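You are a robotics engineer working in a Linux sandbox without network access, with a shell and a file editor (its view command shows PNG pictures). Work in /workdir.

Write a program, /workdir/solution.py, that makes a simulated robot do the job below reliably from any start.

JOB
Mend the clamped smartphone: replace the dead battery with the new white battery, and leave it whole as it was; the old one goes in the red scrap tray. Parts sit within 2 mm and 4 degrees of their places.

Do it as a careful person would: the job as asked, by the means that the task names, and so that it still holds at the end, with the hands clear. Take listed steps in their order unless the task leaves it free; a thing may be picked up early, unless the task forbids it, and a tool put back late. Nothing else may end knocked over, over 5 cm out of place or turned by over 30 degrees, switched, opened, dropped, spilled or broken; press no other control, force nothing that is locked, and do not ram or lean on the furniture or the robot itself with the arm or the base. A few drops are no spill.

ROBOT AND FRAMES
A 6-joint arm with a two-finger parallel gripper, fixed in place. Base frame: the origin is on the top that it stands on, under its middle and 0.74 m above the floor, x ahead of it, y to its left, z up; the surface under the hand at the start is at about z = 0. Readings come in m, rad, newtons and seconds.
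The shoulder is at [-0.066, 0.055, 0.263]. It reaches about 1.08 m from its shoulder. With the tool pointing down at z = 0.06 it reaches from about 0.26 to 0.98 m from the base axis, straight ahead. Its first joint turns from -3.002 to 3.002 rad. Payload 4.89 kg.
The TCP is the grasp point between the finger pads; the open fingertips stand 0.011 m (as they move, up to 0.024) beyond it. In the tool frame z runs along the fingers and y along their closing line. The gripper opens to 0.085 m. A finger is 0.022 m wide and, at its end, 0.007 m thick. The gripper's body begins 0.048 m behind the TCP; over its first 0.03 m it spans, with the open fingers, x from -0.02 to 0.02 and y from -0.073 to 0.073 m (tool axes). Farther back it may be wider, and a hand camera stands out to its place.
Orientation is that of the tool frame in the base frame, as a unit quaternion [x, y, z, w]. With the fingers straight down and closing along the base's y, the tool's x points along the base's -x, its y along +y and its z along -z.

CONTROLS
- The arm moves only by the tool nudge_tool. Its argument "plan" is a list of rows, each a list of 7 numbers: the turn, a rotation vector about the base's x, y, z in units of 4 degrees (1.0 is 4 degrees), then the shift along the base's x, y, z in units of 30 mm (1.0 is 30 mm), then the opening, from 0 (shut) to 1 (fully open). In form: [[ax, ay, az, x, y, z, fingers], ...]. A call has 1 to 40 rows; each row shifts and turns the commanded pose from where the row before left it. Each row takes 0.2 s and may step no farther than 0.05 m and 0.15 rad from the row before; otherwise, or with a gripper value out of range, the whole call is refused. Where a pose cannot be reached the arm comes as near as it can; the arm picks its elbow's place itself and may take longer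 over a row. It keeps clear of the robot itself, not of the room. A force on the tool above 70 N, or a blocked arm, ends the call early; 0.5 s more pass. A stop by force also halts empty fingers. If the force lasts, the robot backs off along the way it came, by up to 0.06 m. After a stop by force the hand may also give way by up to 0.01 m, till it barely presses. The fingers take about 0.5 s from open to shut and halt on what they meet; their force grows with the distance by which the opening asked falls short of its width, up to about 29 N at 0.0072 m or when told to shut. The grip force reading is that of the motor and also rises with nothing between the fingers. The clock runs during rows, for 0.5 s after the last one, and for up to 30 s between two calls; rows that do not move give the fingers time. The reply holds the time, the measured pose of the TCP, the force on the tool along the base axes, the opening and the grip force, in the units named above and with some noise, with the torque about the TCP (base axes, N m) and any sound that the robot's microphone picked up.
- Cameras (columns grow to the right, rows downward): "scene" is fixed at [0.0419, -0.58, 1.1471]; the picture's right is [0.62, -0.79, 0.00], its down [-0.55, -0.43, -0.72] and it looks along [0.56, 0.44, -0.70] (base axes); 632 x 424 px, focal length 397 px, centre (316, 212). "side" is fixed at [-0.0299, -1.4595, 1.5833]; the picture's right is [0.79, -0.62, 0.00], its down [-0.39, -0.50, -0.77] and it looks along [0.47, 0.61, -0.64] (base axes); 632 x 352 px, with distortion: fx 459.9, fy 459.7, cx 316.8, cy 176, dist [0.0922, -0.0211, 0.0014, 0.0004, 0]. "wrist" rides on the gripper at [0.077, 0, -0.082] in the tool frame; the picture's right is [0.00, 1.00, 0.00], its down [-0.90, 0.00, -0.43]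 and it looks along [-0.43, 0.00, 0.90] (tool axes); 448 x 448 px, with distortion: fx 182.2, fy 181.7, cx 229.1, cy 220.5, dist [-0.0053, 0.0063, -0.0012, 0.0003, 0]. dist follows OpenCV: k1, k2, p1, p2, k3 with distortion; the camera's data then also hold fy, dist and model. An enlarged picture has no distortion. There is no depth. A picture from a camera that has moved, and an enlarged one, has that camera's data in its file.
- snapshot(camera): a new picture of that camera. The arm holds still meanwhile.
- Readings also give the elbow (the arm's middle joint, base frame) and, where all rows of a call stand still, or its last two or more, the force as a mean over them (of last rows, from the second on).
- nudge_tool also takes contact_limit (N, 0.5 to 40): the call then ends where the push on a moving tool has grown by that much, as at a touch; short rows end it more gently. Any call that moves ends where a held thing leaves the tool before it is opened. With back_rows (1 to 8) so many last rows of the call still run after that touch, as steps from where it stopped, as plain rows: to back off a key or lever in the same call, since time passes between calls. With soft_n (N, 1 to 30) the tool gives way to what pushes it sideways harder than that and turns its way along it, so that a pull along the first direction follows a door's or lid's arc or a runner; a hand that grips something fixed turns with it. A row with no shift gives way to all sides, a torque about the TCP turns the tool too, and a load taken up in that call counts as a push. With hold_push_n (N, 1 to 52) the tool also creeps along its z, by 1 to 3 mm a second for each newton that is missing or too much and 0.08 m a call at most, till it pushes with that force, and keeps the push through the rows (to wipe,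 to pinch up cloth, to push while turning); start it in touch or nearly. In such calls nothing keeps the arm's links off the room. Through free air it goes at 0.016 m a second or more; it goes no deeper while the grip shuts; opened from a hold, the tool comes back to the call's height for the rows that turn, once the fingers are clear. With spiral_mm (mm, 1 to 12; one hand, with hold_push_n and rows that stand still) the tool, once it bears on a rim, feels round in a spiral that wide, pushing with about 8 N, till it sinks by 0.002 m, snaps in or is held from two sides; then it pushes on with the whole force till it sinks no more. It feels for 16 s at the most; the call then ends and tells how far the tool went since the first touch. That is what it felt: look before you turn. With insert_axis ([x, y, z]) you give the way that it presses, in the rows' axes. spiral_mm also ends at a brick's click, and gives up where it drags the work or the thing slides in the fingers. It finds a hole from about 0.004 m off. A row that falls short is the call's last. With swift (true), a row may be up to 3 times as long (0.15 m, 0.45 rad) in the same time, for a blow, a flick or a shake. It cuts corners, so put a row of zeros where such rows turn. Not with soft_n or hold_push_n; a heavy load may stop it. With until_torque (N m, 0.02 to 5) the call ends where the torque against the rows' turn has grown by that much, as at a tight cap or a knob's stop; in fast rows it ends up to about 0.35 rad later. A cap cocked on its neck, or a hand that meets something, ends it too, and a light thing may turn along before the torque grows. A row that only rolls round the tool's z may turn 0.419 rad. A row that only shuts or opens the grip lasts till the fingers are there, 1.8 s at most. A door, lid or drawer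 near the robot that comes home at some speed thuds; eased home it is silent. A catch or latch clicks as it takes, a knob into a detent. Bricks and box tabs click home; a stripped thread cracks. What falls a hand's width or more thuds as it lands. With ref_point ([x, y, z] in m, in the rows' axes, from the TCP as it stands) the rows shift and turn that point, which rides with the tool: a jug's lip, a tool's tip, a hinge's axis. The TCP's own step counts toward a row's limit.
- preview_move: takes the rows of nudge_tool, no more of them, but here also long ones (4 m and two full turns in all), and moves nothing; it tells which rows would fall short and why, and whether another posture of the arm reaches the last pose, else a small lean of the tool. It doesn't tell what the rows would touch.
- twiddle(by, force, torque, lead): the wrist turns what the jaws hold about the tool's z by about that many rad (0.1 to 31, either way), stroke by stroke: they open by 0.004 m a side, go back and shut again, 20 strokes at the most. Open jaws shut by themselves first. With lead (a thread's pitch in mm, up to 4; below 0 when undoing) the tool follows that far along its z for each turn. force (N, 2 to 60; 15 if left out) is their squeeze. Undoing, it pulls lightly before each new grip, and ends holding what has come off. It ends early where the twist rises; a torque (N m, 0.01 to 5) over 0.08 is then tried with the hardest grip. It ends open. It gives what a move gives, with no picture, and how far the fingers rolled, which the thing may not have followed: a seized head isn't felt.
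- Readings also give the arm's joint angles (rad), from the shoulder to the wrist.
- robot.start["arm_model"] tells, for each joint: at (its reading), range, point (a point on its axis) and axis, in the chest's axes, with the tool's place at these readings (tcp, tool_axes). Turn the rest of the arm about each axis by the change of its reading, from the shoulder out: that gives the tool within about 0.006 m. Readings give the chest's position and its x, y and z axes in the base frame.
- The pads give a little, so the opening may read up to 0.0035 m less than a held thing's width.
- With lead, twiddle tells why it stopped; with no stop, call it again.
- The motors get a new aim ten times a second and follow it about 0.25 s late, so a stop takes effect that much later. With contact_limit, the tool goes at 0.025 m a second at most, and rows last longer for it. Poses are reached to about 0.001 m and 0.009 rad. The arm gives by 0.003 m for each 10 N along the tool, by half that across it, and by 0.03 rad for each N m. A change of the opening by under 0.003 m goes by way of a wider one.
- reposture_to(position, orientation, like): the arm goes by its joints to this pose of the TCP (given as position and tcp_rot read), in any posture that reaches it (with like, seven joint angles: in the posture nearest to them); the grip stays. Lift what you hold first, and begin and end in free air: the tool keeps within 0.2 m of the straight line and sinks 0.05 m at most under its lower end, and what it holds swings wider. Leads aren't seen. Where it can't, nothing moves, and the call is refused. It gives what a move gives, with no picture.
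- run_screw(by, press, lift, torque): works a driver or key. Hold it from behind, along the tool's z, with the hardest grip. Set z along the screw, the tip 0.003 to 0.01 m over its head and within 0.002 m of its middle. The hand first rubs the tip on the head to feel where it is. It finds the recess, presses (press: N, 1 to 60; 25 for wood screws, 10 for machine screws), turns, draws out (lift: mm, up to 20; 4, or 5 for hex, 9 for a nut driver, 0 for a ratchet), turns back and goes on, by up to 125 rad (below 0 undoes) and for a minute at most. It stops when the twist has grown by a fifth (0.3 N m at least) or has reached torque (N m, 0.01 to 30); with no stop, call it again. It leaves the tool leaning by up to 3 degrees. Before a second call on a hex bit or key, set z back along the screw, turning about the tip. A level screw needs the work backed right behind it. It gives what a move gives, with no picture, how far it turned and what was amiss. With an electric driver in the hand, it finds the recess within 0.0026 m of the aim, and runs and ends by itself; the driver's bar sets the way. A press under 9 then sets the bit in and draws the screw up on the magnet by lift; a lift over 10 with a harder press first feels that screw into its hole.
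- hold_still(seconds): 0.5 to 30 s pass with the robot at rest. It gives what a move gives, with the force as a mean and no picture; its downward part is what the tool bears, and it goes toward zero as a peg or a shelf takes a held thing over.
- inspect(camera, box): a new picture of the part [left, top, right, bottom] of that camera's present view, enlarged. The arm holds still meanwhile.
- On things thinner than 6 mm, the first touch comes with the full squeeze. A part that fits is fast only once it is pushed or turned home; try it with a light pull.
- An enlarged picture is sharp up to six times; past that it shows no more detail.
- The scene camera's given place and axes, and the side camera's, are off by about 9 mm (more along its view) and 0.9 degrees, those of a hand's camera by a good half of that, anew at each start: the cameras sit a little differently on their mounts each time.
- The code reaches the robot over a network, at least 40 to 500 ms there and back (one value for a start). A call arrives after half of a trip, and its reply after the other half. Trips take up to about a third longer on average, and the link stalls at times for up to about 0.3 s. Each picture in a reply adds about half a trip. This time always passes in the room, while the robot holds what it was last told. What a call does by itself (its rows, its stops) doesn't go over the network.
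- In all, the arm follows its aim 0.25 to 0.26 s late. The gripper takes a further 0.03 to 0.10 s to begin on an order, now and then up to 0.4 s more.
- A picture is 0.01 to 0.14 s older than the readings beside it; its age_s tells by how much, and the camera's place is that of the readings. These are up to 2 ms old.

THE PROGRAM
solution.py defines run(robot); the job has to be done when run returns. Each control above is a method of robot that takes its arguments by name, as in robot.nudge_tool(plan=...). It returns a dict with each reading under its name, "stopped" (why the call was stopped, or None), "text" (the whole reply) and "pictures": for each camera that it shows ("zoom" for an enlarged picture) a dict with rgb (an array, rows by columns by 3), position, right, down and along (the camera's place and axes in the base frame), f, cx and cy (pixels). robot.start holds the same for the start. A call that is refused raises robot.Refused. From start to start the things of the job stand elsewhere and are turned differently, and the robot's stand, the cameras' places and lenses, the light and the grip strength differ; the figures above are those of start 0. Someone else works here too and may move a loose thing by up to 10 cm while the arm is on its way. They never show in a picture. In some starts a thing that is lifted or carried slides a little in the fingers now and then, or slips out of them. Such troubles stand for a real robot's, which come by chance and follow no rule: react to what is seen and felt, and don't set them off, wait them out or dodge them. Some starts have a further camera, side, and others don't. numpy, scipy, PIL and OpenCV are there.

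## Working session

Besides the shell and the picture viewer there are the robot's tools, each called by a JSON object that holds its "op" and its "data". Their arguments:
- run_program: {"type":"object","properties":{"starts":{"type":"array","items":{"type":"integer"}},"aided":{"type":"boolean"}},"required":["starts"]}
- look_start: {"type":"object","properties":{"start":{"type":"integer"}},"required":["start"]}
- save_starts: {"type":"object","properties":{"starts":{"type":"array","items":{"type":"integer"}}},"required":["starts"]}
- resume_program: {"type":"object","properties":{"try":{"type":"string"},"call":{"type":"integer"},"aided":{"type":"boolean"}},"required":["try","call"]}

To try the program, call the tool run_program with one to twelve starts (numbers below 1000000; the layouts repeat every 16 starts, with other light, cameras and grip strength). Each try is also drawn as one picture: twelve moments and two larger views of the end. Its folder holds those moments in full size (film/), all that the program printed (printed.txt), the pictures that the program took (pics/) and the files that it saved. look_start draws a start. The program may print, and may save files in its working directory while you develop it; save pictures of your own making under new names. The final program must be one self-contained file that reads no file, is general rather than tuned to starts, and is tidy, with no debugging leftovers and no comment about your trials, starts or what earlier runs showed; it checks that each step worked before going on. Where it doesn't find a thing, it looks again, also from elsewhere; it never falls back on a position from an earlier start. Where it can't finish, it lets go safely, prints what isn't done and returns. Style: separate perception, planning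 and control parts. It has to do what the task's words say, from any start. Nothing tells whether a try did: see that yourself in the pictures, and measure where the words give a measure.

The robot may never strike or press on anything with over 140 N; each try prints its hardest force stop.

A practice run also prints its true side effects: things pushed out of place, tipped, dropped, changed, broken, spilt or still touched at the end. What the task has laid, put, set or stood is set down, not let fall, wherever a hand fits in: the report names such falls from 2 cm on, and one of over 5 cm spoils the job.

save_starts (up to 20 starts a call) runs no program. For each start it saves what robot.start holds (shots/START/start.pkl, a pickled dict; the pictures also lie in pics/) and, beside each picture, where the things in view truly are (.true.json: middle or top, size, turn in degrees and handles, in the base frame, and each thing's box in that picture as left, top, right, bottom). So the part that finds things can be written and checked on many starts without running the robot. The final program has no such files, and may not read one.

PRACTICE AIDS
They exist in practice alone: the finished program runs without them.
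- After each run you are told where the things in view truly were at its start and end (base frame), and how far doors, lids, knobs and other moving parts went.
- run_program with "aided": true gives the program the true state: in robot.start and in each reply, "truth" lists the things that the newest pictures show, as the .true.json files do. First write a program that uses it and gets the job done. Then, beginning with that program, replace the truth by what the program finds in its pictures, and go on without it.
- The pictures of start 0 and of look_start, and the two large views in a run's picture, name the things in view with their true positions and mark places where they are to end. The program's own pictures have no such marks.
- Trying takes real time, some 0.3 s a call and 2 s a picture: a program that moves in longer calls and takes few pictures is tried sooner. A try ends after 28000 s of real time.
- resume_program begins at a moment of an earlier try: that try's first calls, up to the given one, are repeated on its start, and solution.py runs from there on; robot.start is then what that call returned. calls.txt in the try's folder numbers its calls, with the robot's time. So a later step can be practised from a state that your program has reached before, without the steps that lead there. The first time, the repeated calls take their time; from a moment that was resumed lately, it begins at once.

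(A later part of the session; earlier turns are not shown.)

```bash
cd /workdir; cat dev/src/a_head.py dev/src/b_parts.py dev/src/c_percep.py
```

```text
"""Replace the dead battery of a clamped smartphone.

The program finds the phone, calibrates the hand camera on it, takes off the back cover and the camera
cover plate, puts the dead battery in the scrap tray, and fits the new battery, the plate and the cover.

Poses are 4 x 4 matrices. Lengths are in metres, except in the drawings of the parts, which are in mm.
A part's frame lies at the middle of its top face, with y toward the phone's camera end and z up.
"""
import re
from contextlib import suppress
from dataclasses import dataclass
from functools import partial
from itertools import islice

import cv2
import numpy as np
from numpy.linalg import inv, norm
from scipy.spatial.transform import Rotation

MM = 0.001
DEG = np.pi / 180


class Unfinished(Exception):
    """The job cannot go on."""


class Retry(Exception):
    """This attempt at a step failed; the step begins again with a new look."""


# ---------------------------------------------------------------------------------------------------------------
# Geometry
# ---------------------------------------------------------------------------------------------------------------

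# Which of a pose's shifts (0 to 2) and turns (3 to 5) a fit may change.
FREELY, LEVEL, LEVEL_AT_HEIGHT = (0, 1, 2, 3, 4, 5), (0, 1, 2, 5), (0, 1, 5)


def pose(position=(0, 0, 0), rotvec=(0, 0, 0)):
    matrix = np.eye(4)
    matrix[:3, :3] = Rotation.from_rotvec(rotvec).as_matrix()
    matrix[:3, 3] = position
    return matrix


def flat_pose(position, yaw):
    return pose(position, (0, 0, yaw))


def twist(vector):
    return pose(vector[:3], vector[3:])


def apply(frame, points):
    return np.asarray(points, float) @ frame[:3, :3].T + frame[:3, 3]


def rotvec_of(frame):
    return Rotation.from_matrix(frame[:3, :3]).as_rotvec()


def yaw_of(frame):
    return np.arctan2(frame[1, 0] - frame[0, 1], frame[0, 0] + frame[1, 1])


def tilt_of(frame):
    return np.arccos(np.clip(abs(frame[2, 2]), 0, 1))


def wrap(angle):
    return (angle + np.pi) % (2 * np.pi) - np.pi


def at_height(frame, z):
    moved = frame.copy()
    moved[2, 3] = z
    return moved


def raised(frame, rise):
    return at_height(frame, frame[2, 3] + rise)


def outward(frame, distance):
    """A pose moved away from the robot's axis."""
    return pose((*frame[:2, 3] * distance / norm(frame[:2, 3]), 0)) @ frame


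def difference(start, end):
    """The shift and the turn, in the base's axes, that lead from one pose to another."""
    return end[:3, 3] - start[:3, 3], rotvec_of(end @ inv(start))


def square(middle, half_side):
    return middle + [(x, y, 0) for x in (-half_side, half_side) for y in (-half_side, half_side)]


def gap(a, b):
    """Distance and angle between two poses."""
    return tuple(map(norm, difference(a, b)))


# ---------------------------------------------------------------------------------------------------------------
# The parts
# ---------------------------------------------------------------------------------------------------------------

# Contrasts are weights for the shades of a colour: brightness, greenness, redness and warmth.
BRIGHTER, DARKER = (1, 0, 0, 0), (-1, 0, 0, 0)
GREENER, LESS_GREEN = (0, 1, 0, 0), (0, -1, 0, 0)
REDDER, WARMER = (0, 0, 1, 0), (0, 0, 0, 1)


@dataclass(frozen=True)
class Outline:
    """A rounded rectangle on a part, in mm.

    contrast tells how its inside differs from its outside, and wall how far the part drops around it.
    A faint outline shows only against some backgrounds, so it serves to refine a pose but not to find one.
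    """
    x: float
    y: float
    z: float
    width: float
    length: float
    radius: float
    contrast: tuple
    wall: float = 0.0
    sides: tuple = (0, 1, 2, 3)
    faint: bool = False

    def trace(self, spacing):
        """Points and outward normals along the chosen sides (0: +x, 1: +y, 2: -x, 3: -y)."""
        straight = (self.width / 2 - self.radius, self.length / 2 - self.radius)
        for side in self.sides:
            normal = np.array([np.cos(side * np.pi / 2), np.sin(side * np.pi / 2)])
            along = np.array([-normal[1], normal[0]])
            out, half = straight[side % 2], straight[1 - side % 2]
            middle = np.array([self.x, self.y]) + normal * out
            count = int(2 * half / spacing)
            for offset in (np.arange(count) - (count - 1) / 2) * spacing:
                yield middle + normal * self.radius + along * offset, normal
            count = round(np.pi / 2 * self.radius / spacing)
            for k in range(count):
                angle = (k + 0.5) / count * np.pi / 2
                outward = normal * np.cos(angle) + along * np.sin(angle)
                yield middle + along * half + outward * self.radius, outward


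def circle(x, y, z, diameter, contrast, wall=0.0):
    return Outline(x, y, z, diameter, diameter, diameter / 2, contrast, wall)


class Drawing:
    """The edges by which a part is known, as points in its frame, and how many mm they may be off."""

    def __init__(self, *outlines, spacing=1.5, slack=0.3):
        rows = np.array([[*point, outline.z, *normal, 0, outline.wall, *outline.contrast, outline.faint]
                         for outline in outlines for point, normal in outline.trace(spacing)])
        self.points, self.normals = rows[:, :3] * MM, rows[:, 3:6]
        self.wall, self.contrast, self.bold = rows[:, 6] * MM, rows[:, 7:11], rows[:, 11] == 0
        self.radius = norm(self.points[:, :2], axis=1).max()
        self.slack = slack


@dataclass(frozen=True, eq=False)
class Part:
    """grip_point is where the fingertips belong and push_point where they press the part home.

    seat is the part's place in the phone's frame, and lead_in the height above it at which the part clears the rim.
    """
    name: str
    size: tuple
    drawing: Drawing
    freedom: tuple = FREELY
    grip_point: tuple = None
    grip_width: float = None
    push_point: tuple = None
    seat: tuple = None
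    lead_in: float = None


BATTERY_SIZE = (56 * MM, 72 * MM, 5 * MM)
BATTERY_GRIP = (0, 0, -4 * MM)
BATTERY_SEAT = (0, -10.9 * MM, -2 * MM)
BATTERY_RINGS = (-19.4, -9.85, -0.3, 9.2, 18.7)

COVER = Part(
    "back cover", (72 * MM, 148 * MM, 7 * MM),
    Drawing(Outline(0, 0, 0, 72, 148, 7, GREENER, wall=7),
            circle(0, -8, 14.9, 31.8, LESS_GREEN, wall=15),
            Outline(-18, 50, 0.3, 18.2, 32.4, 1, LESS_GREEN)),
    grip_point=(0, -8 * MM, 3.5 * MM), grip_width=32 * MM, push_point=(0, -8 * MM, 15 * MM),
    seat=(0, 0, 0), lead_in=8 * MM)

PLATE = Part(
    "camera cover plate", (62 * MM, 42 * MM, 1.2 * MM),
    Drawing(Outline(0, 0, 0, 62, 42, 3.5, DARKER, wall=1.2, faint=True),
            Outline(21.5, -4, 0.6, 7, 20, 0, BRIGHTER),
            Outline(-18, 2.1, 5.3, 16, 29.8, 4, BRIGHTER, wall=5.3),
            circle(-18, 9, 6.6, 7.8, DARKER),
            circle(-18, -5, 6.6, 7.8, DARKER), spacing=1.0),
    grip_point=(-18 * MM, 2 * MM, 1 * MM), grip_width=16 * MM, push_point=(4 * MM, 0, 0),
    seat=(0, 48 * MM, -1.6 * MM), lead_in=4 * MM)

NEW_BATTERY = Part(
    "new battery", BATTERY_SIZE,
    Drawing(Outline(0, 0, 0, 56, 72, 2, BRIGHTER, wall=5),
            Outline(0, 33.2, 0.5, 54, 4.4, 0, GREENER, sides=(3,)),
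            Outline(0, -5.8, 0.6, 33.7, 11.6, 0, GREENER),
            Outline(17.3, 23, 0.7, 3.4, 7.3, 0, DARKER),
            *(circle(x, -19, 0.7, 6.2, DARKER) for x in BATTERY_RINGS)),
    grip_point=BATTERY_GRIP, grip_width=56 * MM, push_point=(0, 0, 0), seat=BATTERY_SEAT, lead_in=7.5 * MM)

DEAD_BATTERY = Part(
    "dead battery", BATTERY_SIZE,
    Drawing(Outline(0, -5.6, 0.6, 33.6, 31.3, 15.6, REDDER),
            Outline(0, 0, 0, 55, 71, 2, WARMER, wall=5, faint=True),
            Outline(0, -5.6, 0.6, 24, 11.5, 0, BRIGHTER, sides=(2,)),
            Outline(17.3, 23, 0.7, 3.4, 7.3, 0, BRIGHTER),
            *(circle(x, -19, 0.7, 6.2, BRIGHTER) for x in (BATTERY_RINGS[0], BATTERY_RINGS[-1])), spacing=1.0),
    grip_point=BATTERY_GRIP, grip_width=56 * MM, seat=BATTERY_SEAT)

TRAY = Part(
    "scrap tray", (125 * MM, 140 * MM, 23.5 * MM),
    Drawing(Outline(0, 0, 0, 125, 140, 12, REDDER, wall=20), spacing=3, slack=1.0), LEVEL_AT_HEIGHT)

# The mended phone's parts in the order in which they go in, and the height of its back over the bench.
STACK = (NEW_BATTERY, PLATE, COVER)
PHONE_TOP = 32 * MM


# ---------------------------------------------------------------------------------------------------------------
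# Perception
# ---------------------------------------------------------------------------------------------------------------

SEARCH_CELL = 2 * MM


def fingertip_reach(opening):
    """How far the fingertips stand beyond the TCP."""
    return np.interp(opening / MM, (20, 35, 45, 55.3, 62.4, 70, 85), (24.1, 23.1, 21.6, 19.9, 18.6, 16.5, 10.9)) * MM


def shades(colours):
    red, green, blue = np.moveaxis(colours, -1, 0)
    return 0.8 * np.stack([0.72 * (red + green + blue), green - red, red - green, red - blue], -1)


def camera_pose(picture):
    axes = np.column_stack([picture["right"], picture["down"], picture["along"]])
    return pose(picture["position"], Rotation.from_matrix(axes).as_rotvec())


class View:
    """A picture with its camera's pose. For the hand camera, tool and opening tell what the gripper hides."""

    def __init__(self, picture, camera=None, tool=None, opening=None):
        self.rgb = np.asarray(picture["rgb"], np.float32)
        self.focal = float(picture["f"])
        self.centre = np.array([picture["cx"], picture["cy"]], float)
        self.camera = camera_pose(picture) if camera is None else camera
        self.tool, self.opening = tool, opening

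    def project(self, points, camera=None):
        camera = self.camera if camera is None else camera
        local = (points - camera[:3, 3]) @ camera[:3, :3]
        return local[..., :2] / np.maximum(local[..., 2:], MM) * self.focal + self.centre

    def point_at(self, pixel, z):
        ray = self.camera[:3, :3] @ np.append((np.asarray(pixel) - self.centre) / self.focal, 1)
        return self.camera[:3, 3] + ray * (z - self.camera[2, 3]) / min(ray[2], -0.01)

    def pixel_size(self, point):
        return norm(point - self.camera[:3, 3]) / self.focal

    def sample(self, pixels, rgb=None):
        pixels = np.asarray(pixels, np.float32)
        return cv2.remap(self.rgb if rgb is None else rgb, pixels[..., 0], pixels[..., 1], cv2.INTER_CUBIC,
                         borderMode=cv2.BORDER_REPLICATE)

    def shows(self, points):
        pixels = self.project(points)
        shown = ((pixels > 3) & (pixels < np.array(self.rgb.shape[1::-1]) - 4)).all(-1)
        return shown if self.tool is None else shown & ~self._behind_gripper(points)

    def _behind_gripper(self, points):
        to_tool = inv(self.tool)
        points, eye = apply(to_tool, points), apply(to_tool, self.camera[:3, 3])
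        tip = fingertip_reach(self.opening)
        hidden = np.zeros(points.shape[:-1], bool)
        for x in (13 * MM, 4 * MM, -4 * MM, -13 * MM):
            share = (eye[0] - x) / np.maximum(eye[0] - points[..., 0], eye[0] - x)
            side = abs(eye[1] + share * (points[..., 1] - eye[1])) - self.opening / 2
            above_tip = tip + 2 * MM - (eye[2] + share * (points[..., 2] - eye[2]))
            thickness = np.interp(above_tip, (8 * MM, 10 * MM, 35 * MM, 60 * MM), (10 * MM, 20 * MM, 24 * MM, 70 * MM))
            finger = (above_tip > 0) & (side > -2 * MM) & (side < thickness)
            palm = (above_tip > 68 * MM) & (side < thickness)
            hidden |= (points[..., 0] < 13 * MM) & (finger | palm)
        return hidden

    def laid_on(self, plane, radius, cell):
        """The picture laid on a frame's xy plane: its colours, which cells it shows, and the cells' places."""
        offsets = np.arange(-round(radius / cell), round(radius / cell) + 1) * cell
        x, y = np.meshgrid(offsets, offsets)
        places = apply(plane, np.stack([x, y, np.zeros_like(x)], -1))
        smooth = cv2.GaussianBlur(self.rgb, (0, 0), max(0.4 * cell / self.pixel_size(plane[:3, 3]), 0.3))
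        return np.maximum(self.sample(self.project(places), smooth), 0), self.shows(places), places


class Matches:
    """The picture's edges that lie next to those of a drawing at a given pose."""

    def __init__(self, view, drawing, frame, reach):
        points, clear = self._clear_edges(view, drawing, frame)
        world, normals = apply(frame, points), drawing.normals @ frame[:3, :3].T
        clear &= view.shows(world) & (drawing.bold | (reach < 1))
        pixels = view.project(world)
        tangent = view.project(world + np.cross(frame[:3, 2], normals) * MM) - pixels
        across = tangent[:, ::-1] * (1, -1) / np.maximum(norm(tangent, axis=1, keepdims=True), 1e-9)
        per_mm = np.sum((view.project(world + normals * MM) - pixels) * across, axis=1)
        across, per_mm = across * np.sign(per_mm)[:, None], np.maximum(abs(per_mm), 1e-3)
        span = np.clip(reach * np.median(per_mm), 2.0, 40.0)
        shift, found = self._steepest_step(view, pixels, across, tangent, drawing.contrast, span)
        found &= clear
        self.view, self.bold = view, drawing.bold[found]
        self.expected = max(np.sum(clear & drawing.bold), 0.3 * np.sum(drawing.bold))
        self.points, self.pixels = points[found], (pixels + across * shift[:, None])[found]
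        self.across = (across / per_mm[:, None])[found]
        self.tolerance = max(drawing.slack, 0.6 / np.median(per_mm))

    @staticmethod
    def _clear_edges(view, drawing, frame):
        """An edge whose side wall faces the camera counts only where that wall looks thin."""
        sight = apply(inv(frame), view.camera[:3, 3]) - drawing.points
        wall_width = drawing.wall * np.sum(sight * drawing.normals, axis=1) / np.maximum(sight[:, 2], MM)
        points = drawing.points.copy()
        points[:, 2] -= np.where(wall_width > 0, drawing.wall / 2, 0)
        return points, wall_width < 1.2 * MM

    @staticmethod
    def _steepest_step(view, pixels, across, tangent, contrast, span):
        steps = np.arange(-np.ceil(span) - 2, np.ceil(span) + 2.1, 0.5)
        lines = pixels[:, None] + across[:, None] * steps[:, None]
        profile = shades(np.mean([view.sample(lines + tangent[:, None] * s) for s in (-0.4, 0, 0.4)], axis=0))

        def fall(values):
            level = cv2.GaussianBlur(np.einsum("ijk,ik->ij", values, contrast).astype(np.float32), (9, 1), 1.4)
            return level[:, :-2] - level[:, 2:]

        plain, within_hue = fall(profile), fall(np.maximum(profile, 0))
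        before, here, after, steps = plain[:, :-2], plain[:, 1:-1], plain[:, 2:], steps[2:-2]
        peaks = np.where((here >= before) & (here > after), within_hue[:, 1:-1], 0)
        best = (np.sqrt(np.maximum(peaks, 0)) * np.exp(-0.5 * (steps / span) ** 2)).argmax(1)
        pick = np.arange(len(pixels)), best
        bend = np.minimum(before[pick] - 2 * here[pick] + after[pick], -1e-6)
        return steps[best] + 0.25 * (before[pick] - after[pick]) / bend, peaks[pick] > 3

    def misfit(self, frame, camera=None):
        """How far each edge of the picture lies from the drawing's, in mm."""
        return np.sum((self.view.project(apply(frame, self.points), camera) - self.pixels) * self.across, axis=1)


def robust_solve(misfit, damping, scale, rounds=4):
    """The parameters, near zero, that make misfit small, with little weight on misfits well over scale."""
    x = np.zeros(len(damping))
    for _ in range(rounds):
        error = misfit(x)
        slope = np.column_stack([(misfit(x + step) - error) / 1e-6 for step in np.eye(len(x)) * 1e-6])
        weighted = slope / (1 + (error[:, None] / scale) ** 2)
        x -= np.linalg.solve(weighted.T @ slope + np.diag(damping ** 2), weighted.T @ error + damping ** 2 * x)
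    return x


@dataclass
class Sighting:
    """A part's pose, the share of its visible edges that agree with it, and the matched edges."""
    pose: np.ndarray
    quality: float
    matches: Matches


def fit(view, drawing, frame, freedom=FREELY, reaches=(4, 3, 2, 1.2, 0.8, 0.6)):
    """Move a drawing from a rough pose till its edges lie on the picture's."""
    basis = np.eye(6)[:, freedom]
    for reach in reaches:
        matches = Matches(view, drawing, frame, reach)
        if len(matches.points) < 20:
            return Sighting(frame, 0.0, matches)
        damping = reach * np.array([40, 40, 120, 15, 15, 3.0]) @ basis
        step = robust_solve(lambda x: matches.misfit(frame @ twist(basis @ x)), damping,
                            max(0.25 * reach, 0.4 * matches.tolerance), rounds=3)
        frame = frame @ twist(basis @ step)
    agreeing = matches.bold & (abs(matches.misfit(frame)) < matches.tolerance)
    return Sighting(frame, agreeing.sum() / matches.expected, matches)


def edge_responses(colours, shown, contrasts):
    """For each contrast and each of 16 directions, a map of how clearly such an edge runs through a cell."""
    valid = cv2.erode(shown.astype(np.uint8), np.ones((3, 3), np.uint8))
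    responses = []
    for contrast in contrasts:
        level = (np.maximum(shades(np.log(colours + 25)), 0) @ contrast).astype(np.float32)
        dx, dy = cv2.Sobel(level, -1, 1, 0) / 8, cv2.Sobel(level, -1, 0, 1) / 8
        weight = valid / (np.hypot(dx, dy) + 0.08)
        dx, dy = (cv2.GaussianBlur(d * weight, (0, 0), 0.8) for d in (dx, dy))
        responses.append([(-dx * np.cos(a) - dy * np.sin(a)).astype(np.float32) for a in np.arange(16) * np.pi / 8])
    return responses


def rough_poses(view, drawing, plane, radius):
    """For each turn of a drawing within a plane, the pose at which its edges lie best on the picture's, scored."""
    chosen = np.flatnonzero(drawing.bold)[::max(1, drawing.bold.sum() // 100)]
    points, normals = drawing.points[chosen], drawing.normals[chosen]
    contrasts, kinds = np.unique(drawing.contrast[chosen], axis=0, return_inverse=True)
    margin = int((drawing.radius + 10 * MM) / SEARCH_CELL)
    colours, shown, places = view.laid_on(plane, radius + margin * SEARCH_CELL, SEARCH_CELL)
    responses = edge_responses(colours, shown, contrasts)
    size = len(places) - 2 * margin
    eye = apply(inv(plane), view.camera[:3, 3])
    parallax = -points[:, 2:] * eye[:2] / max(eye[2], 0.05)
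    for yaw in np.arange(0, 360, 6) * DEG:
        turned = flat_pose((0, 0, 0), yaw)
        cells = np.round((apply(turned, points)[:, :2] + parallax) / SEARCH_CELL).astype(int) + margin
        directions = np.round((np.arctan2(normals[:, 1], normals[:, 0]) + yaw) * 8 / np.pi).astype(int) % 16
        score = np.zeros((size, size), np.float32)
        for (column, row), kind, direction in zip(np.clip(cells, 0, 2 * margin), kinds.ravel(), directions):
            score += responses[kind][direction][row:row + size, column:column + size]
        row, column = np.unravel_index(score.argmax(), score.shape)
        yield score[row, column], pose(places[row + margin, column + margin], rotvec_of(plane @ turned))


def search(view, drawing, planes, radius, freedom=FREELY):
    """The best sighting of a drawing in any of the planes, within radius of that plane's origin."""
    candidates = [candidate for plane in planes for candidate in rough_poses(view, drawing, plane, radius)]
    distinct = []
    for _, frame in sorted(candidates, key=lambda candidate: -candidate[0]):
        if all(distance > 10 * MM or angle > 10 * DEG for distance, angle in (gap(frame, other) for other in distinct)):
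            distinct.append(frame)
            if len(distinct) == 6:
                break
    return max((fit(view, drawing, frame, freedom) for frame in distinct), key=lambda sighting: sighting.quality)


def calibrate(sightings, mount):
    """The hand camera's true pose on the tool and the phone's pose, from several sightings of the closed phone."""
    phone = flat_pose((*sightings[0].pose[:2, 3], PHONE_TOP), yaw_of(sightings[0].pose))

    def adjusted(x):
        return mount @ twist(x[:6]), phone @ flat_pose((x[6], x[7], 0), x[8])

    def misfit(x):
        new_mount, new_phone = adjusted(x)
        return np.concatenate([s.matches.misfit(new_phone, s.matches.view.tool @ new_mount) for s in sightings])

    for scale in (10, 0.4):
        mount, phone = adjusted(robust_solve(misfit, np.array([10, 10, 10, 10, 10, 10, 1, 1, 1.0]), scale, rounds=6))
    return mount, phone, np.median(abs(misfit(np.zeros(9))))


def bare_bench(view, plane, radius, cell):
    """A map, in a frame's xy plane, of where the picture shows the bench's bare wood."""
    colours, shown, places = view.laid_on(plane, radius, cell)
    level = np.log(cv2.medianBlur(colours, 3) + 10)
    look = np.dstack([level[..., 0] - level[..., 1], level[..., 1] - level[..., 2], level.mean(-1)])
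    near = shown & (norm(places - plane[:3, 3], axis=-1) < radius / 2)
    return shown & (abs(look - np.median(look[near], axis=0)) < (0.13, 0.15, 0.7)).all(-1), places


def green_spots(view):
    """Where on the bench the green patches of a picture would lie, the largest first."""
    red, green, blue = cv2.split(view.rgb + 10)
    mask = (green > 1.15 * red) & (green > 0.97 * blue) & (green > 45)
    count, _, stats, centres = cv2.connectedComponentsWithStats(mask.astype(np.uint8))
    spots = []
    for k in range(1, count):
        point = view.point_at(centres[k], PHONE_TOP)
        area = stats[k, cv2.CC_STAT_AREA] * view.pixel_size(point) ** 2
        if 0.15 < norm(point[:2]) < 1.0 and area > 4e-4:
            spots.append((area, point))
    return [point for _, point in sorted(spots, key=lambda spot: -spot[0])]
```

```bash
cd /workdir; cat dev/src/d_plan.py dev/src/e_control.py
```

```text
# ---------------------------------------------------------------------------------------------------------------
# Planning
# ---------------------------------------------------------------------------------------------------------------

# The fingers point down and close across a part, with the hand camera over the part's -y end.
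HAND_ON_PART = flat_pose((0, 0, 0), 90 * DEG) @ pose(rotvec=(0, np.pi, 0))
OVER_LEAFLET, OVERVIEW_HEIGHT, TRAVEL_HEIGHT, CARRY_HEIGHT = 0.31, 0.22, 0.10, 42 * MM
LEAFLET_LINE = 0.09
ROBOT_CLEARANCE = 0.36
FINGER_WIDTH = 22 * MM
LEANS = np.array([0, -3, -6, -9, -14]) * DEG
GRIP_SHIFTS = np.array([0, 0, 15, -15, 25, -25]) * MM
SEAT_SHIFTS = np.array([(0, 0, 0)] * 3 + [(0.8, 0, 0), (-0.8, 0, 0), (0, 0.8, 0), (0, -0.8, 0)]) * MM
MAP_CELL = 4 * MM


def hand_at(frame, offset=(0, 0, 0), yaw=0.0, pitch=0.0):
    """The tool's pose at an offset in a frame, set as for gripping a part that lies like that frame."""
    return frame @ flat_pose(offset, yaw) @ pose(rotvec=(pitch, 0, 0)) @ HAND_ON_PART


def fingertips_at(frame, point, opening, lean):
    """The tool's pose with its fingertips at a point in a frame, leaning about their closing line."""
    dip = max(FINGER_WIDTH / 2 * np.sin(abs(lean)) - 0.7 * MM, 0)
    return hand_at(frame, np.add(point, (0, 0, dip)), pitch=lean) @ pose((0, 0, -fingertip_reach(opening)))


def ways(start, end):
    """Lists of waypoints between two poses: the straight way, then ever wider swings round the robot's body."""
    yield [end]
    shift, turn = difference(start, end)
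    halfway = pose(start[:3, 3] + shift / 2, rotvec_of(pose(rotvec=turn / 2) @ start))
    for swing in (0.04, 0.08, 0.14):
        yield [outward(halfway, swing), end]


def corners(part, frame, margin=0.0):
    width, length, thickness = part.size
    return apply(frame, [(i * (width / 2 + margin), j * (length / 2 + margin), z)
                         for i in (-1, 1) for j in (-1, 1) for z in (0, -thickness)])


def levelled(frame):
    return flat_pose(frame[:3, 3], yaw_of(frame))


def level_planes(point, heights):
    return [pose((point[0], point[1], z)) for z in heights]


def leaning_planes(point):
    return [pose((point[0], point[1], z), lean * np.array([np.cos(way), np.sin(way), 0]))
            for z, lean in ((15 * MM, 20 * DEG), (35 * MM, 20 * DEG), (22 * MM, 42 * DEG))
            for way in np.arange(0, 360, 45) * DEG]


def lookouts(tool):
    """Poses from which to look for the phone: higher up, with the hand turned, and on an arc toward straight ahead."""
    x, y, z = tool[:3, 3]
    high = at_height(tool, max(z, OVER_LEAFLET))
    yield high
    yield high @ flat_pose((0, 0, 0), 90 * DEG)
    bearing = np.arctan2(y, x)
    for swung in np.arange(0, abs(bearing) + 30 * DEG, 30 * DEG):
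        way = bearing - np.sign(bearing) * swung
        yield hand_at(flat_pose((0, 0, 0), way - 90 * DEG), (0, 0.46, high[2, 3]))


class Bench:
    """Plans poses and paths. Its frame lies on the bench under the phone, with y toward the leaflet."""

    def __init__(self, phone):
        self.phone = phone
        self.frame = at_height(phone, 0)

    def local(self, point):
        return apply(inv(self.frame), point)

    def seat(self, part):
        return self.phone @ pose(part.seat)

    def overview(self, x=0.10, y=-0.06):
        return hand_at(self.frame, (x, y, OVERVIEW_HEIGHT))

    def way_in(self, tool):
        """Waypoints from the start to the overview, over the leaflet if the hand begins behind its foot."""
        start, goal = self.local(tool[:3, 3]), self.overview()
        if start[1] < 0.03:
            return [goal]
        share = (start[1] - 0.03) / (start[1] - self.local(goal[:3, 3])[1])
        high = at_height(tool, max(tool[2, 3], OVER_LEAFLET))
        clear = high.copy()
        clear[:2, 3] += share * (goal[:2, 3] - tool[:2, 3])
        return [high, clear, goal]

    def calibration_poses(self):
        return [hand_at(self.frame, offset, yaw * DEG, pitch * DEG) for offset, yaw, pitch in (
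            ((0.0, 0.04, 0.13), 0, 0), ((0.05, 0.02, 0.11), 0, 0), ((0.03, 0.02, 0.11), -55, 0),
            ((0.0, 0.0, 0.11), 0, -15), ((-0.02, 0.02, 0.15), 0, 0), ((-0.01, 0.03, 0.13), 50, 0),
            ((0.0, 0.05, 0.10), 0, 0))]

    def vantage(self, point, height, ahead=0.03):
        """A pose from which the hand camera sees a point of the bench clear of the fingers."""
        x, y, _ = self.local(point)
        return hand_at(self.frame, (x, min(y + ahead, LEAFLET_LINE), height))

    def is_off_phone(self, part, frame):
        local = self.local(corners(part, frame))[:, :2]
        return (local.min(0) > (0.05, 0.09)).any() or (local.max(0) < (-0.05, -0.09)).any()

    def grip(self, part, frame, misses, lean):
        """The tool's pose for gripping a part.

        A battery in the phone is taken at the gaps in the phone's walls. After misses it is tried nearer its ends.
        """
        frame = levelled(frame) if tilt_of(frame) < 2.5 * DEG else frame
        x, y, z = part.grip_point
        if part.size == BATTERY_SIZE:
            if not self.is_off_phone(part, frame) and corners(part, frame)[:, 2].min() < PHONE_TOP - 2.5 * MM:
                y = apply(inv(frame), self.seat(part)[:3, 3])[1]
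            uphill = 1 if frame[2, 1] >= 0 else -1
            y = np.clip(y + uphill * GRIP_SHIFTS[misses % len(GRIP_SHIFTS)], -25 * MM, 25 * MM)
        return fingertips_at(frame, (x, y, z), part.grip_width, lean)

    def lies_in_seat(self, part, frame, aside, above):
        """Whether a part lies square in its seat, at most so far aside of it and above it."""
        error = inv(self.seat(part)) @ frame
        return (norm(error[:2, 3]) < aside and error[2, 3] < above
                and abs(yaw_of(error)) < 2 * DEG and tilt_of(error) < 3.5 * DEG)

    def parking_spots(self, part, view):
        """Poses for a part on bare bench within easy reach, nearest to the phone first."""
        bare, places = bare_bench(view, at_height(levelled(view.tool @ inv(HAND_ON_PART)), 0), 0.36, MAP_CELL)
        columns, rows = (int((side + 0.05) / MAP_CELL) | 1 for side in part.size[:2])
        roomy = cv2.erode(bare.astype(np.uint8), np.ones((rows, columns), np.uint8), borderValue=0) > 0
        places = places[roomy]
        places = places[(norm(places, axis=1) > ROBOT_CLEARANCE) & (self.local(places)[:, 1] < LEAFLET_LINE)]
        while len(places):
            place = places[norm(places - self.frame[:3, 3], axis=1).argmin()]
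            yield flat_pose((*place[:2], part.size[2]), yaw_of(self.frame))
            places = places[norm(places - place, axis=1) > 0.07]

    def in_tray(self, tray):
        """The dead battery's pose in the middle of the tray."""
        turn = wrap(2 * (yaw_of(tray) - yaw_of(self.frame))) / 2
        return flat_pose((*tray[:2, 3], 8 * MM), yaw_of(self.frame) + turn) @ pose((0, -6 * MM, 0))


def carried(part, held, tool):
    """The tool's pose moved up or down so that the held part just clears everything on the bench."""
    return raised(tool, CARRY_HEIGHT - corners(part, tool @ held)[:, 2].min())


def held_well(part, held):
    """Whether a part can go into its seat as it lies in the fingers."""
    x, y, z = apply(inv(held), (0, 0, fingertip_reach(part.grip_width))) - part.grip_point
    return np.hypot(x, y) < 20 * MM and z > -3 * MM and tilt_of(held) < 18 * DEG


# ---------------------------------------------------------------------------------------------------------------
# Control
# ---------------------------------------------------------------------------------------------------------------

ROW_TURN, ROW_SHIFT, FULL_OPENING = 4 * DEG, 30 * MM, 85 * MM
TOUCH_FORCE, PUSH_FORCE, GUARD_FORCE = 3.0, 5.0, 10.0
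SQUEEZE = 10 * MM
NOTHING = (0, 0, 0)


class Arm:
    """Moves the tool and keeps its latest readings. latched counts, by ear, the parts that are fast in the phone."""

    def __init__(self, robot):
        self.robot = robot
        self.asked_opening = min(robot.start["opening"], FULL_OPENING)
        self.latched = len(STACK)
        self._read(robot.start)

    def _read(self, reply):
        self.tool = pose(reply["position"], Rotation.from_quat(reply["tcp_rot"]).as_rotvec())
        self.opening, self.stopped = reply["opening"], reply["stopped"]
        self.fell_short = "out of reach" in reply["text"]
        self.force = np.array(reply.get("mean force", reply["force"]))

    def _listen(self, reply):
        heard = " ".join(re.findall(r"heard: (.*)", reply["text"]))
        self.latched = min(max(self.latched + heard.count("snap") - heard.count("pop"), 0), len(STACK))
        return reply

    @staticmethod
    def _rows(shift, turn, count, opening):
        row = np.concatenate([np.divide(turn, ROW_TURN), np.divide(shift, ROW_SHIFT)]) / max(count, 1)
        return [[*row.tolist(), min(opening / FULL_OPENING, 1.0)]] * count

    def reaches(self, *waypoints):
        """Whether the arm could go through the waypoints from where it is."""
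        rows = [row for start, end in zip([self.tool, *waypoints], waypoints)
                for row in self._rows(*difference(start, end), 8, self.asked_opening + SQUEEZE)]
        return "fall short" not in self.robot.preview_move(plan=rows)["text"]

    def step(self, shift=NOTHING, turn=NOTHING, stride=0.04, rest=2, **options):
        """Shift and turn the tool in rows of at most stride, then let it settle. True if all rows ran."""
        count = int(np.ceil(max(norm(shift) / stride, norm(turn) / 0.12)))
        rows = self._rows(shift, turn, count, self.asked_opening) + self._rows(NOTHING, NOTHING, rest, self.asked_opening)
        for first in range(0, len(rows), 40):
            self._read(self._listen(self.robot.nudge_tool(plan=rows[first:first + 40], **options)))
            if self.stopped and "left the tool" in self.stopped:
                raise Retry("it slipped out of the fingers")
            if self.stopped or self.fell_short:
                return False
        return True

    def move(self, target, **options):
        return self.step(*difference(self.tool, target), **options)

    def go(self, target, **options):
        """A move through free air, which has to arrive."""
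        if not self.move(target, **options):
            raise Retry(f"a move was stopped ({self.stopped or 'out of reach'})")

    def cross(self, target, stride=0.04):
        """Go to a pose by the shortest way that is in reach. False if there is none."""
        for way in ways(self.tool, target):
            if self.reaches(*way):
                if all(self.move(waypoint, stride=stride, rest=3) for waypoint in way):
                    return True
                if self.stopped:
                    raise Retry(f"a move was stopped ({self.stopped})")
        return False

    def align(self, target, tolerance):
        """Correct the tool's pose till it lies at the target as closely as the arm allows."""
        for _ in range(5):
            distance, angle = gap(self.tool, target)
            if norm((self.tool - target)[:2, 3]) < tolerance and distance < 1.2 * MM and angle < 0.4 * DEG:
                return
            self.go(target, stride=0.01)

    def travel(self, target):
        """Go over a pose at a height at which the fingers clear the things on the bench. False if out of reach."""
        if self.tool[2, 3] < TRAVEL_HEIGHT - 5 * MM:
            self.go(at_height(self.tool, TRAVEL_HEIGHT), stride=0.02, rest=0)
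        return self.cross(at_height(target, max(target[2, 3], TRAVEL_HEIGHT)))

    def feel(self, target):
        """Creep down to a pose or till something is touched. Tells how far short of the pose the tool ended."""
        for _ in range(3):
            touched = not self.move(target, stride=MM, contact_limit=TOUCH_FORCE)
            short = -apply(inv(target), self.tool[:3, 3])[2]
            if touched or short < 0.4 * MM:
                break
        return short

    def push_home(self, target):
        """Creep down toward a pose, and push on gently till a catch takes."""
        before = self.latched
        self.feel(target)
        for _ in range(6):
            if self.latched > before or self.force[2] > PUSH_FORCE:
                return
            self.step((0, 0, -0.6 * MM), rest=3)

    def unload(self):
        """Give way to the forces on the tool, so that nothing springs when the fingers open."""
        for _ in range(4):
            self.step(rest=3)
            if norm(self.force) < 3:
                return
            self.step(self.force * (0.1 * MM, 0.1 * MM, 0.2 * MM), rest=1)

    def set_fingers(self, opening):
        self.asked_opening = opening
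        self.step(rest=3)

    def back_off(self):
        self.step(self.tool[:3, 2] * -20 * MM, stride=5 * MM)

    def picture(self, camera):
        return self._listen(self.robot.snapshot(camera=camera))["pictures"][camera]

    def enlarged(self, camera, whole, pixels=None):
        """An enlarged picture of the square, within a camera's whole view, that holds the pixels."""
        size = np.array(whole.rgb.shape[1::-1])
        pixels = np.clip([(0, 0), size] if pixels is None else pixels, 0, size)
        half = np.clip(np.ptp(pixels, axis=0).max() / 2, 30, size.min() / 2)
        middle = np.clip((pixels.min(0) + pixels.max(0)) / 2, half, size - half)
        box = [int(value) for value in (*(middle - half), *(middle + half))]
        return self._listen(self.robot.inspect(camera=camera, box=box))["pictures"]["zoom"]


class HandCamera:
    """Takes enlarged pictures with the wrist camera and tells where they were taken from."""

    def __init__(self, arm):
        self.arm = arm
        self.lens = View(arm.robot.start["pictures"]["wrist"])
        self.stated_mount = self.mount = inv(arm.tool) @ self.lens.camera

    def view(self, points=None):
        """A view that takes in the points, or the camera's whole field."""
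        pixels = None if points is None else self.lens.project(points, self.arm.tool @ self.mount)
        picture = self.arm.enlarged("wrist", self.lens, pixels)
        tool = camera_pose(picture) @ inv(self.stated_mount)
        tool[:3, 3] = self.arm.tool[:3, 3]
        return View(picture, tool @ self.mount, tool, self.arm.opening)
```

```bash
cd /workdir; cat dev/src/f_job.py; cat dev/src/z_debug.py
```

```text
# ---------------------------------------------------------------------------------------------------------------
# Skills: finding and handling the parts
# ---------------------------------------------------------------------------------------------------------------

LIKELY, SURE, CLEAN = 0.5, 0.72, 0.85
RESTING_HEIGHTS = (4 * MM, 17 * MM, 30 * MM, 40 * MM)


class Finder:
    """Takes the hand camera about to find the phone and the parts, and remembers where each was last."""

    def __init__(self, arm):
        self.arm, self.camera = arm, HandCamera(arm)
        self.bench = None
        self.places = {}

    def spot_phone(self):
        """The phone's rough pose if any camera shows it clearly from where the arm is now."""
        for name in self.arm.robot.start["pictures"]:
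            whole = View(self.arm.picture(name))
            for spot in green_spots(whole)[:5]:
                view = View(self.arm.enlarged(name, whole, whole.project(square(spot, 0.13))))
                found = search(view, COVER.drawing, [pose(spot)], 0.06, LEVEL)
                if found.quality > SURE and abs(found.pose[2, 3] - PHONE_TOP) < 0.05:
                    return flat_pose(view.point_at(view.project(found.pose[:3, 3]), PHONE_TOP), yaw_of(found.pose))
        return None

    def find_phone(self):
        phone = self.spot_phone()
        for lookout in lookouts(self.arm.tool):
            if phone is None and self.arm.reaches(lookout):
                self.arm.go(lookout, contact_limit=GUARD_FORCE)
                phone = self.spot_phone()
        if phone is None:
            raise Unfinished("the phone was not found")
        return phone

    def settle_in(self):
        """Go to the phone, and measure its pose and the hand camera's."""
        self.bench = Bench(self.find_phone())
        if not all(map(self.arm.cross, self.bench.way_in(self.arm.tool))):
            raise Retry("there is no way to it")
        view = self.camera.view(corners(COVER, self.bench.phone, 0.09))
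        found = search(view, COVER.drawing, [self.bench.phone], 0.1, LEVEL)
        if found.quality < LIKELY:
            raise Retry("the hand camera does not show the phone")
        self.bench = Bench(at_height(found.pose, PHONE_TOP))
        sightings = []
        for target in self.bench.calibration_poses():
            expected = sightings[-1].pose if sightings else self.bench.phone
            if self.arm.cross(target) and (sighting := self.sight(COVER, expected)):
                sightings.append(sighting)
        if len(sightings) < 5:
            raise Retry("the hand camera shows the phone too poorly")
        mount, phone, misfit = calibrate(sightings, self.camera.mount)
        if misfit > 0.3:
            raise Retry("the views of the phone do not agree")
        self.camera.mount, self.bench = mount, Bench(phone)
        self.places = {part: self.bench.seat(part) for part in (COVER, PLATE, DEAD_BATTERY)}

    def sight(self, part, frame):
        """A sure sighting of a part at or near a pose, without moving; else None."""
        view = self.camera.view(corners(part, frame, 12 * MM))
        sighting = fit(view, part.drawing, frame, part.freedom)
        if sighting.quality < CLEAN:
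            planes = [frame] if part is TRAY else [raised(frame, rise) for rise in (-8 * MM, 0, 8 * MM)]
            others = (fit(view, part.drawing, frame, part.freedom, reaches=(1.2, 0.8, 0.6)),
                      search(view, part.drawing, planes, 20 * MM, part.freedom))
            sighting = max(sighting, *others, key=lambda candidate: candidate.quality)
        if sighting.quality < SURE:
            return None
        self.places[part] = sighting.pose
        return sighting

    def look_from(self, viewpoint):
        """Go to a viewpoint or, if that is too near the robot, to one farther out."""
        return any(self.arm.travel(outward(viewpoint, push)) for push in (0, 0.03, 0.06, 0.12))

    def look_closely(self, part, frame):
        self.look_from(self.bench.vantage(frame[:3, 3], TRAVEL_HEIGHT + max(part.size[1] - 0.12, 0)))
        return self.sight(part, frame)

    def searches(self, part):
        """Where to look for a part: the tool's pose, the planes to search, and how far."""
        heights = (TRAY.size[2],) if part is TRAY else RESTING_HEIGHTS
        if part in self.places:
            last = self.places[part][:3, 3]
            yield self.bench.vantage(last, 0.15), level_planes(last, heights), 0.14
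            if part is not TRAY:
                yield self.bench.vantage(last, 0.12), leaning_planes(last), 0.07
        for x, y in ((0.10, -0.06), (0.25, 0.0), (0.0, 0.0), (0.2, -0.15), (0.38, 0.0)):
            yield self.bench.overview(x, y), level_planes(apply(self.bench.frame, (x + 0.05, y, 0)), heights), 0.25

    def locate(self, part):
        """A part's pose as a close look shows it now."""
        if part in self.places and self.look_closely(part, self.places[part]):
            return self.places[part]
        for vantage, planes, radius in self.searches(part):
            self.look_from(vantage)
            view = self.camera.view(square(planes[0][:3, 3], radius))
            found = search(view, part.drawing, planes, radius, part.freedom)
            if found.quality > LIKELY and self.look_closely(part, found.pose):
                return self.places[part]
        raise Unfinished(f"the {part.name} was not found")

    def free_spots(self, part):
        """Up to three places on the bench where the hand can lay a part down."""
        for x, y in ((0.10, -0.06), (0.28, 0.06), (0.42, 0.0)):
            self.look_from(self.bench.overview(x, y))
            spots = (spot for spot in self.bench.parking_spots(part, self.camera.view())
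                     if self.arm.reaches(outward(self.bench.grip(part, spot, 0, 0), -20 * MM)))
            if chosen := list(islice(spots, 3)):
                return chosen
        return []


class Handler:
    """Picks a part up and brings it somewhere. held is the part's pose in the tool's frame."""

    def __init__(self, arm, finder):
        self.arm, self.finder = arm, finder
        self.part, self.held, self.spots = None, None, []
        self.misses = 0

    def least_lean(self, poses_at):
        """The least lean of the hand with which it has room to spare at all the poses that poses_at(lean) gives."""
        for lean in LEANS:
            tight = [outward(raised(target, -3 * MM), -4 * MM) for target in poses_at(lean)]
            if all(self.arm.reaches(outward(at_height(target, TRAVEL_HEIGHT), 0.04), target) for target in tight):
                return lean
        return LEANS[-1]

    def pick(self, part):
        """Grip a part and lift it, having first found room to lay it down."""
        arm, bench = self.arm, self.finder.bench
        expected = self.finder.places[part]
        arm.asked_opening = part.grip_width + (10 * MM if part.size == BATTERY_SIZE else 14 * MM)
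        self.spots = [*self.finder.free_spots(part), expected]
        lean = self.least_lean(lambda lean: [bench.grip(part, frame, self.misses, lean)
                                             for frame in (expected, bench.seat(part))])
        stand_off = pose((0, 0, -(22 * MM if part is COVER else 14 * MM)))
        above = bench.grip(part, expected, self.misses, lean) @ stand_off
        if not arm.travel(above):
            self.misses += 1
            raise Retry("it lies out of reach")
        arm.go(above, stride=5 * MM, rest=3, contact_limit=GUARD_FORCE)
        sighting = self.finder.sight(part, expected)
        if sighting is None or gap(sighting.pose, expected)[0] > 10 * MM:
            raise Retry("it is no longer where it was")
        grip = bench.grip(part, sighting.pose, self.misses, lean)
        self.misses += 1
        arm.align(grip @ stand_off, 0.6 * MM)
        if arm.feel(grip) > 1.2 * MM:
            raise Retry("the fingers met something on the way down")
        arm.set_fingers(part.grip_width - SQUEEZE)
        if abs(arm.opening - part.grip_width + MM) > 3 * MM:
            raise Retry("the fingers did not close on it")
        self.part, self.held = part, inv(arm.tool) @ sighting.pose
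        self.lift()
        self.misses = 0
        if part in STACK:
            arm.latched = min(arm.latched, STACK.index(part))

    def has_grip(self):
        return self.part is not None and self.arm.opening > self.part.grip_width - SQUEEZE / 2

    def check_hold(self):
        """Measure how the part lies in the fingers, and tell its pose."""
        sighting = self.finder.sight(self.part, self.arm.tool @ self.held)
        if not self.has_grip():
            raise Retry("it slipped out of the fingers")
        if sighting is None:
            raise Retry("it cannot be seen in the fingers")
        self.held = inv(sighting.matches.view.tool) @ sighting.pose
        return sighting.pose

    def tool_for(self, frame):
        return frame @ inv(self.held)

    def lift(self):
        rise = carried(self.part, self.held, self.arm.tool)[2, 3] - self.arm.tool[2, 3]
        self.arm.step((0, 0, max(rise, 2 * MM)), stride=4 * MM)
        self.check_hold()

    def carry(self, frame):
        """Bring the part over a pose, low over the bench. False if there is no way."""
        arrived = self.arm.cross(carried(self.part, self.held, self.tool_for(frame)), stride=0.02)
        self.check_hold()
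        return arrived

    def set_down(self, frame):
        """Lower the part to a pose and let go. False, with the part lifted again, if it lands too high."""
        self.arm.go(self.tool_for(raised(frame, 28 * MM)), stride=0.01, rest=0)
        if self.arm.feel(self.tool_for(raised(frame, -4 * MM))) > 9 * MM:
            self.lift()
            return False
        self.let_go()
        return True

    def let_go(self):
        self.arm.unload()
        self.release()

    def release(self):
        """Open the fingers where they are and draw them back."""
        if self.part:
            self.finder.places[self.part] = self.arm.tool @ self.held
            opening, self.part = self.part.grip_width + 9 * MM, None
        else:
            opening = max(self.arm.asked_opening, min(self.arm.opening + 5 * MM, FULL_OPENING))
        self.arm.set_fingers(opening)
        self.arm.back_off()

    def park(self):
        for spot in self.spots:
            if self.carry(spot) and self.set_down(spot):
                return
        raise Unfinished(f"the {self.part.name} could not be laid down")

    def scrap(self):
        finder = self.finder
        if not self.carry(finder.bench.in_tray(finder.places[TRAY])):
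            raise Retry("the tray is out of reach")
        if finder.sight(TRAY, finder.places[TRAY]) is None:
            raise Retry("the tray is no longer where it was")
        if not self.set_down(finder.bench.in_tray(finder.places[TRAY])):
            raise Retry("it did not reach the tray's floor")

    def seat(self):
        """Lower the part into its seat, steering by the hand camera, and push it home."""
        arm, part, bench = self.arm, self.part, self.finder.bench
        if not self.carry(bench.seat(part)):
            raise Retry("its seat is out of reach")
        for shift in SEAT_SHIFTS:
            if not held_well(part, self.held):
                raise Retry("it lies badly in the fingers")
            aim = bench.seat(part) @ pose(shift)
            arm.align(self.tool_for(raised(aim, part.lead_in)), MM)
            self.check_hold()
            arm.align(self.tool_for(raised(aim, part.lead_in)), 0.35 * MM)
            arm.push_home(self.tool_for(raised(aim, -3 * MM)))
            frame = self.check_hold()
            if bench.lies_in_seat(part, frame, 1.2 * MM, 4.4 * MM if part is NEW_BATTERY else 1.2 * MM):
                self.let_go()
                if arm.latched == STACK.index(part):
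                    self.press(part)
                return
            arm.step((0, 0, aim[2, 3] + part.lead_in - frame[2, 3]), stride=3 * MM)
            self.check_hold()
        raise Retry("it does not go into its seat")

    def press(self, part):
        """Push a part that lies loose in its seat home with the fingertips."""
        arm, bench = self.arm, self.finder.bench
        sighting = self.finder.sight(part, bench.seat(part))
        if sighting is None or not bench.lies_in_seat(part, sighting.pose, 2 * MM, 4 * MM):
            raise Retry("it did not sink into its seat")
        arm.asked_opening = 4 * MM
        touch_at = partial(fingertips_at, bench.seat(part), part.push_point, arm.asked_opening)
        touch = touch_at(self.least_lean(lambda lean: [touch_at(lean)]))
        arm.go(raised(touch, 14 * MM), stride=5 * MM, rest=3)
        arm.push_home(raised(touch, -3 * MM))
        arm.back_off()

    def recover(self):
        """After a failed attempt: lay down what the fingers still hold, or else draw them back."""
        if self.has_grip():
            self.arm.move(carried(self.part, self.held, self.arm.tool), stride=4 * MM)
            self.park()
        else:
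            self.release()

    def withdraw(self):
        """Lower what the fingers still hold till it rests, let go, and take the hand clear."""
        with suppress(Retry):
            if self.has_grip():
                self.arm.feel(self.tool_for(at_height(self.arm.tool @ self.held, 0)))
        with suppress(Retry):
            if self.part:
                self.release()
            if self.finder.places:
                self.finder.look_from(self.finder.bench.overview())


# ---------------------------------------------------------------------------------------------------------------
# The job
# ---------------------------------------------------------------------------------------------------------------

ATTEMPTS = 15


@dataclass
class Step:
    text: str
    part: Part
    deliver: callable
    is_done: callable
    attempts: int = 0


class Repair:
    """Works through the steps. Each attempt begins with a look, so a step ends only when it is seen to be done."""

    def __init__(self, robot):
        self.arm = Arm(robot)
        self.finder = Finder(self.arm)
        self.handler = Handler(self.arm, self.finder)
        self.steps = [self.take_off(COVER), self.take_off(PLATE), self.throw_out("put"),
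                      *map(self.put_in, STACK), self.throw_out("leave")]

    def take_off(self, part):
        return Step(f"take off the {part.name}", part, self.handler.park, self.is_parked)

    def throw_out(self, verb):
        return Step(f"{verb} the dead battery in the scrap tray", DEAD_BATTERY, self.handler.scrap, self.is_scrapped)

    def put_in(self, part):
        return Step(f"fit the {part.name}", part, self.handler.seat, self.is_seated)

    def is_parked(self, part):
        frame = self.finder.locate(part)
        return self.finder.bench.is_off_phone(part, frame) and corners(part, frame)[:, 2].max() < part.size[2] + 4 * MM

    def is_scrapped(self, part):
        tray, frame = self.finder.locate(TRAY), self.finder.locate(part)
        inside = abs(apply(inv(tray), corners(part, frame))[:, :2]) < np.array(TRAY.size[:2]) / 2
        return inside.all() and corners(part, frame)[:, 2].max() < 14 * MM

    def is_seated(self, part):
        frame = self.finder.locate(part)
        return self.arm.latched > STACK.index(part) and self.finder.bench.lies_in_seat(part, frame, 1.5 * MM, 2 * MM)

    def prepare(self):
        for _ in range(3):
            try:
                return self.finder.settle_in()
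            except Retry as trouble:
                print(f"Finding the phone: {trouble}.")
        raise Unfinished("the phone could not be measured")

    def attempt(self, step):
        self.arm.asked_opening = FULL_OPENING
        if step.is_done(step.part):
            print(f"Done: {self.steps.pop(0).text}.")
        elif step.deliver == self.handler.seat and self.arm.latched < STACK.index(step.part):
            print(f"A part under the {step.part.name} has come loose.")
            self.steps[:0] = [self.take_off(step.part), self.put_in(STACK[STACK.index(step.part) - 1])]
        else:
            self.handler.pick(step.part)
            step.deliver()

    def work(self):
        self.prepare()
        troubled = False
        while self.steps:
            step = self.steps[0]
            step.attempts += 1
            if step.attempts > ATTEMPTS:
                raise Unfinished(f"no attempt to {step.text} worked")
            try:
                if troubled:
                    self.handler.recover()
                    troubled = False
                self.attempt(step)
            except Retry as trouble:
                print(f"Trouble with the {step.part.name}: {trouble}.")
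                troubled = True


def run(robot):
    repair = Repair(robot)
    try:
        repair.work()
    except (Unfinished, robot.Refused) as trouble:
        print(f"Stopped: {trouble}. Not done: {'; '.join(step.text for step in repair.steps)}.")
    with suppress(robot.Refused):
        repair.handler.withdraw()


# ======== DEBUG
import pickle as _pk, time as _time
np.set_printoptions(precision=2, suppress=True, linewidth=200)
_log = {'n': 0, 'R': None, 'reply': None}
def _d(T):
    R = _log['R']
    if R is not None and R.bench is not None: T = inv(R.bench.frame) @ T
    return f'{T[:3,3]*1000} yaw {yaw_of(T)/DEG:.2f} tilt {T[:2,2]/DEG}'
def _truth(key):
    for t in (_log['reply'] or {}).get('truth', []):
        if key in t['name'] and 'centre' in t: return f"TRUE {t['centre']} {t['yaw']} tilt {t.get('tilt')}"
    return ''
_KEY = {COVER: 'back cover', PLATE: 'plate', NEW_BATTERY: 'white', DEAD_BATTERY: 'dead', TRAY: 'tray'}
def _wrap(cls, name, after=None, before=None):
    f = getattr(cls, name) if cls else globals()[name]
    def g(*a, **k):
        if before: before(*a, **k)
        r = f(*a, **k)
        if after: after(r, *a, **k)
        return r
    setattr(cls, name, g) if cls else globals().__setitem__(name, g)
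def _rd(r, arm, reply):
    _log['reply'] = reply
    h = re.findall(r'heard: (.*)', reply['text'])
    if h or reply['stopped'] or arm.fell_short or _log.get('verbose'):
        print(f"      [{reply['time_s']}] {_d(arm.tool @ inv(HAND_ON_PART))} F {arm.force} T {reply['ft_torque']} o {arm.opening} {h or ''} {(reply['stopped'] or '')[:60]} {'SHORT' if arm.fell_short else ''}")
_wrap(Arm, '_read', _rd)
_wrap(Finder, '__init__', lambda r, s, robot: _log.update(R=s))
def _save(view, tag):
    _log['v'] = _log.get('v', 0) + 1
    _pk.dump(dict(rgb=view.rgb.astype(np.uint8), f=view.focal, cx=view.centre[0], cy=view.centre[1], camera=view.camera, tool=view.tool, opening=view.opening, tag=tag), open(f"v{_log['v']:03d}.pkl", 'wb'))
    return _log['v']
def _name(d): return next(p.name for p in _KEY if p.drawing is d)
_wrap(None, 'search', lambda r, view, d, planes, radius, *a: print(f"    search v{_save(view, (_name(d), r.pose, planes, radius))} {_name(d)} n{len(planes)} r{radius}: q {r.quality:.2f} {_d(r.pose)}"))
_wrap(Finder, 'sight', lambda r, s, part, frame: print(f"    sight {part.name}: " + (f"v{_save(r.matches.view, (part.name, r.pose))} q {r.quality:.2f} {_d(r.pose)} {_truth(_KEY[part])}" if r else 'NONE')))
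_wrap(None, 'calibrate', lambda r, sightings, mount: print('  calib', len(sightings), 'mount', (inv(mount) @ r[0])[:3, 3] * 1000, rotvec_of(inv(mount) @ r[0]) / DEG, 'phone', r[1][:3, 3] * 1000, round(yaw_of(r[1]) / DEG, 2), 'misfit', round(r[2], 3), _truth('back cover')))
_wrap(Finder, 'free_spots', lambda r, f, part: print('    spots', [np.round(f.bench.local(s[:3, 3])[:2] * 1000) for s in r]))
_wrap(Handler, 'least_lean', lambda r, *a: r and print('    lean', r / DEG))
_wrap(Arm, 'reaches', lambda r, s, *w: r or print('    unreachable', [_d(x @ inv(HAND_ON_PART))[:40] for x in w]))
_wrap(Handler, 'check_hold', lambda r, s: print('    held', (inv(s.held)[:3, 3] - np.array(s.part.grip_point) - [0, 0, fingertip_reach(s.part.grip_width)]) * 1000, rotvec_of(inv(s.held) @ inv(HAND_ON_PART)) / DEG, 'ff', _log['reply']['finger_force']))
for _c, _n in ((Handler, 'pick'), (Handler, 'park'), (Handler, 'scrap'), (Handler, 'seat'), (Handler, 'press'), (Handler, 'recover'), (Handler, 'withdraw'), (Finder, 'locate')):
    _wrap(_c, _n, before=lambda s, *a, _n=_n: print(f"  {_n} {a[0].name if a else ''} t={_log['reply']['time_s']} call={_log['n']} cpu={_time.process_time():.0f}"))
_wrap(Arm, 'feel', lambda r, s, t: print(f"    feel short {r * 1000:.1f} lateral {apply(inv(t), s.tool[:3, 3])[:2] * 1000} F {s.force}"))
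_wrap(Arm, 'set_fingers', lambda r, s, o: print(f"    fingers {o * 1000:.0f} -> {s.opening * 1000:.1f} ff {_log['reply']['finger_force']} F {s.force} z {s.tool[2, 3] * 1000:.1f}"))
def _ls(r, arm, reply):
    _log['n'] += 1
    if 'position' not in reply and 'heard' in reply['text']: print('PICTURE REPLY', list(reply), reply['text'])
_wrap(Arm, '_listen', _ls)
_wrap(Arm, 'reaches', lambda *a: _log.update(n=_log['n'] + 1))
```

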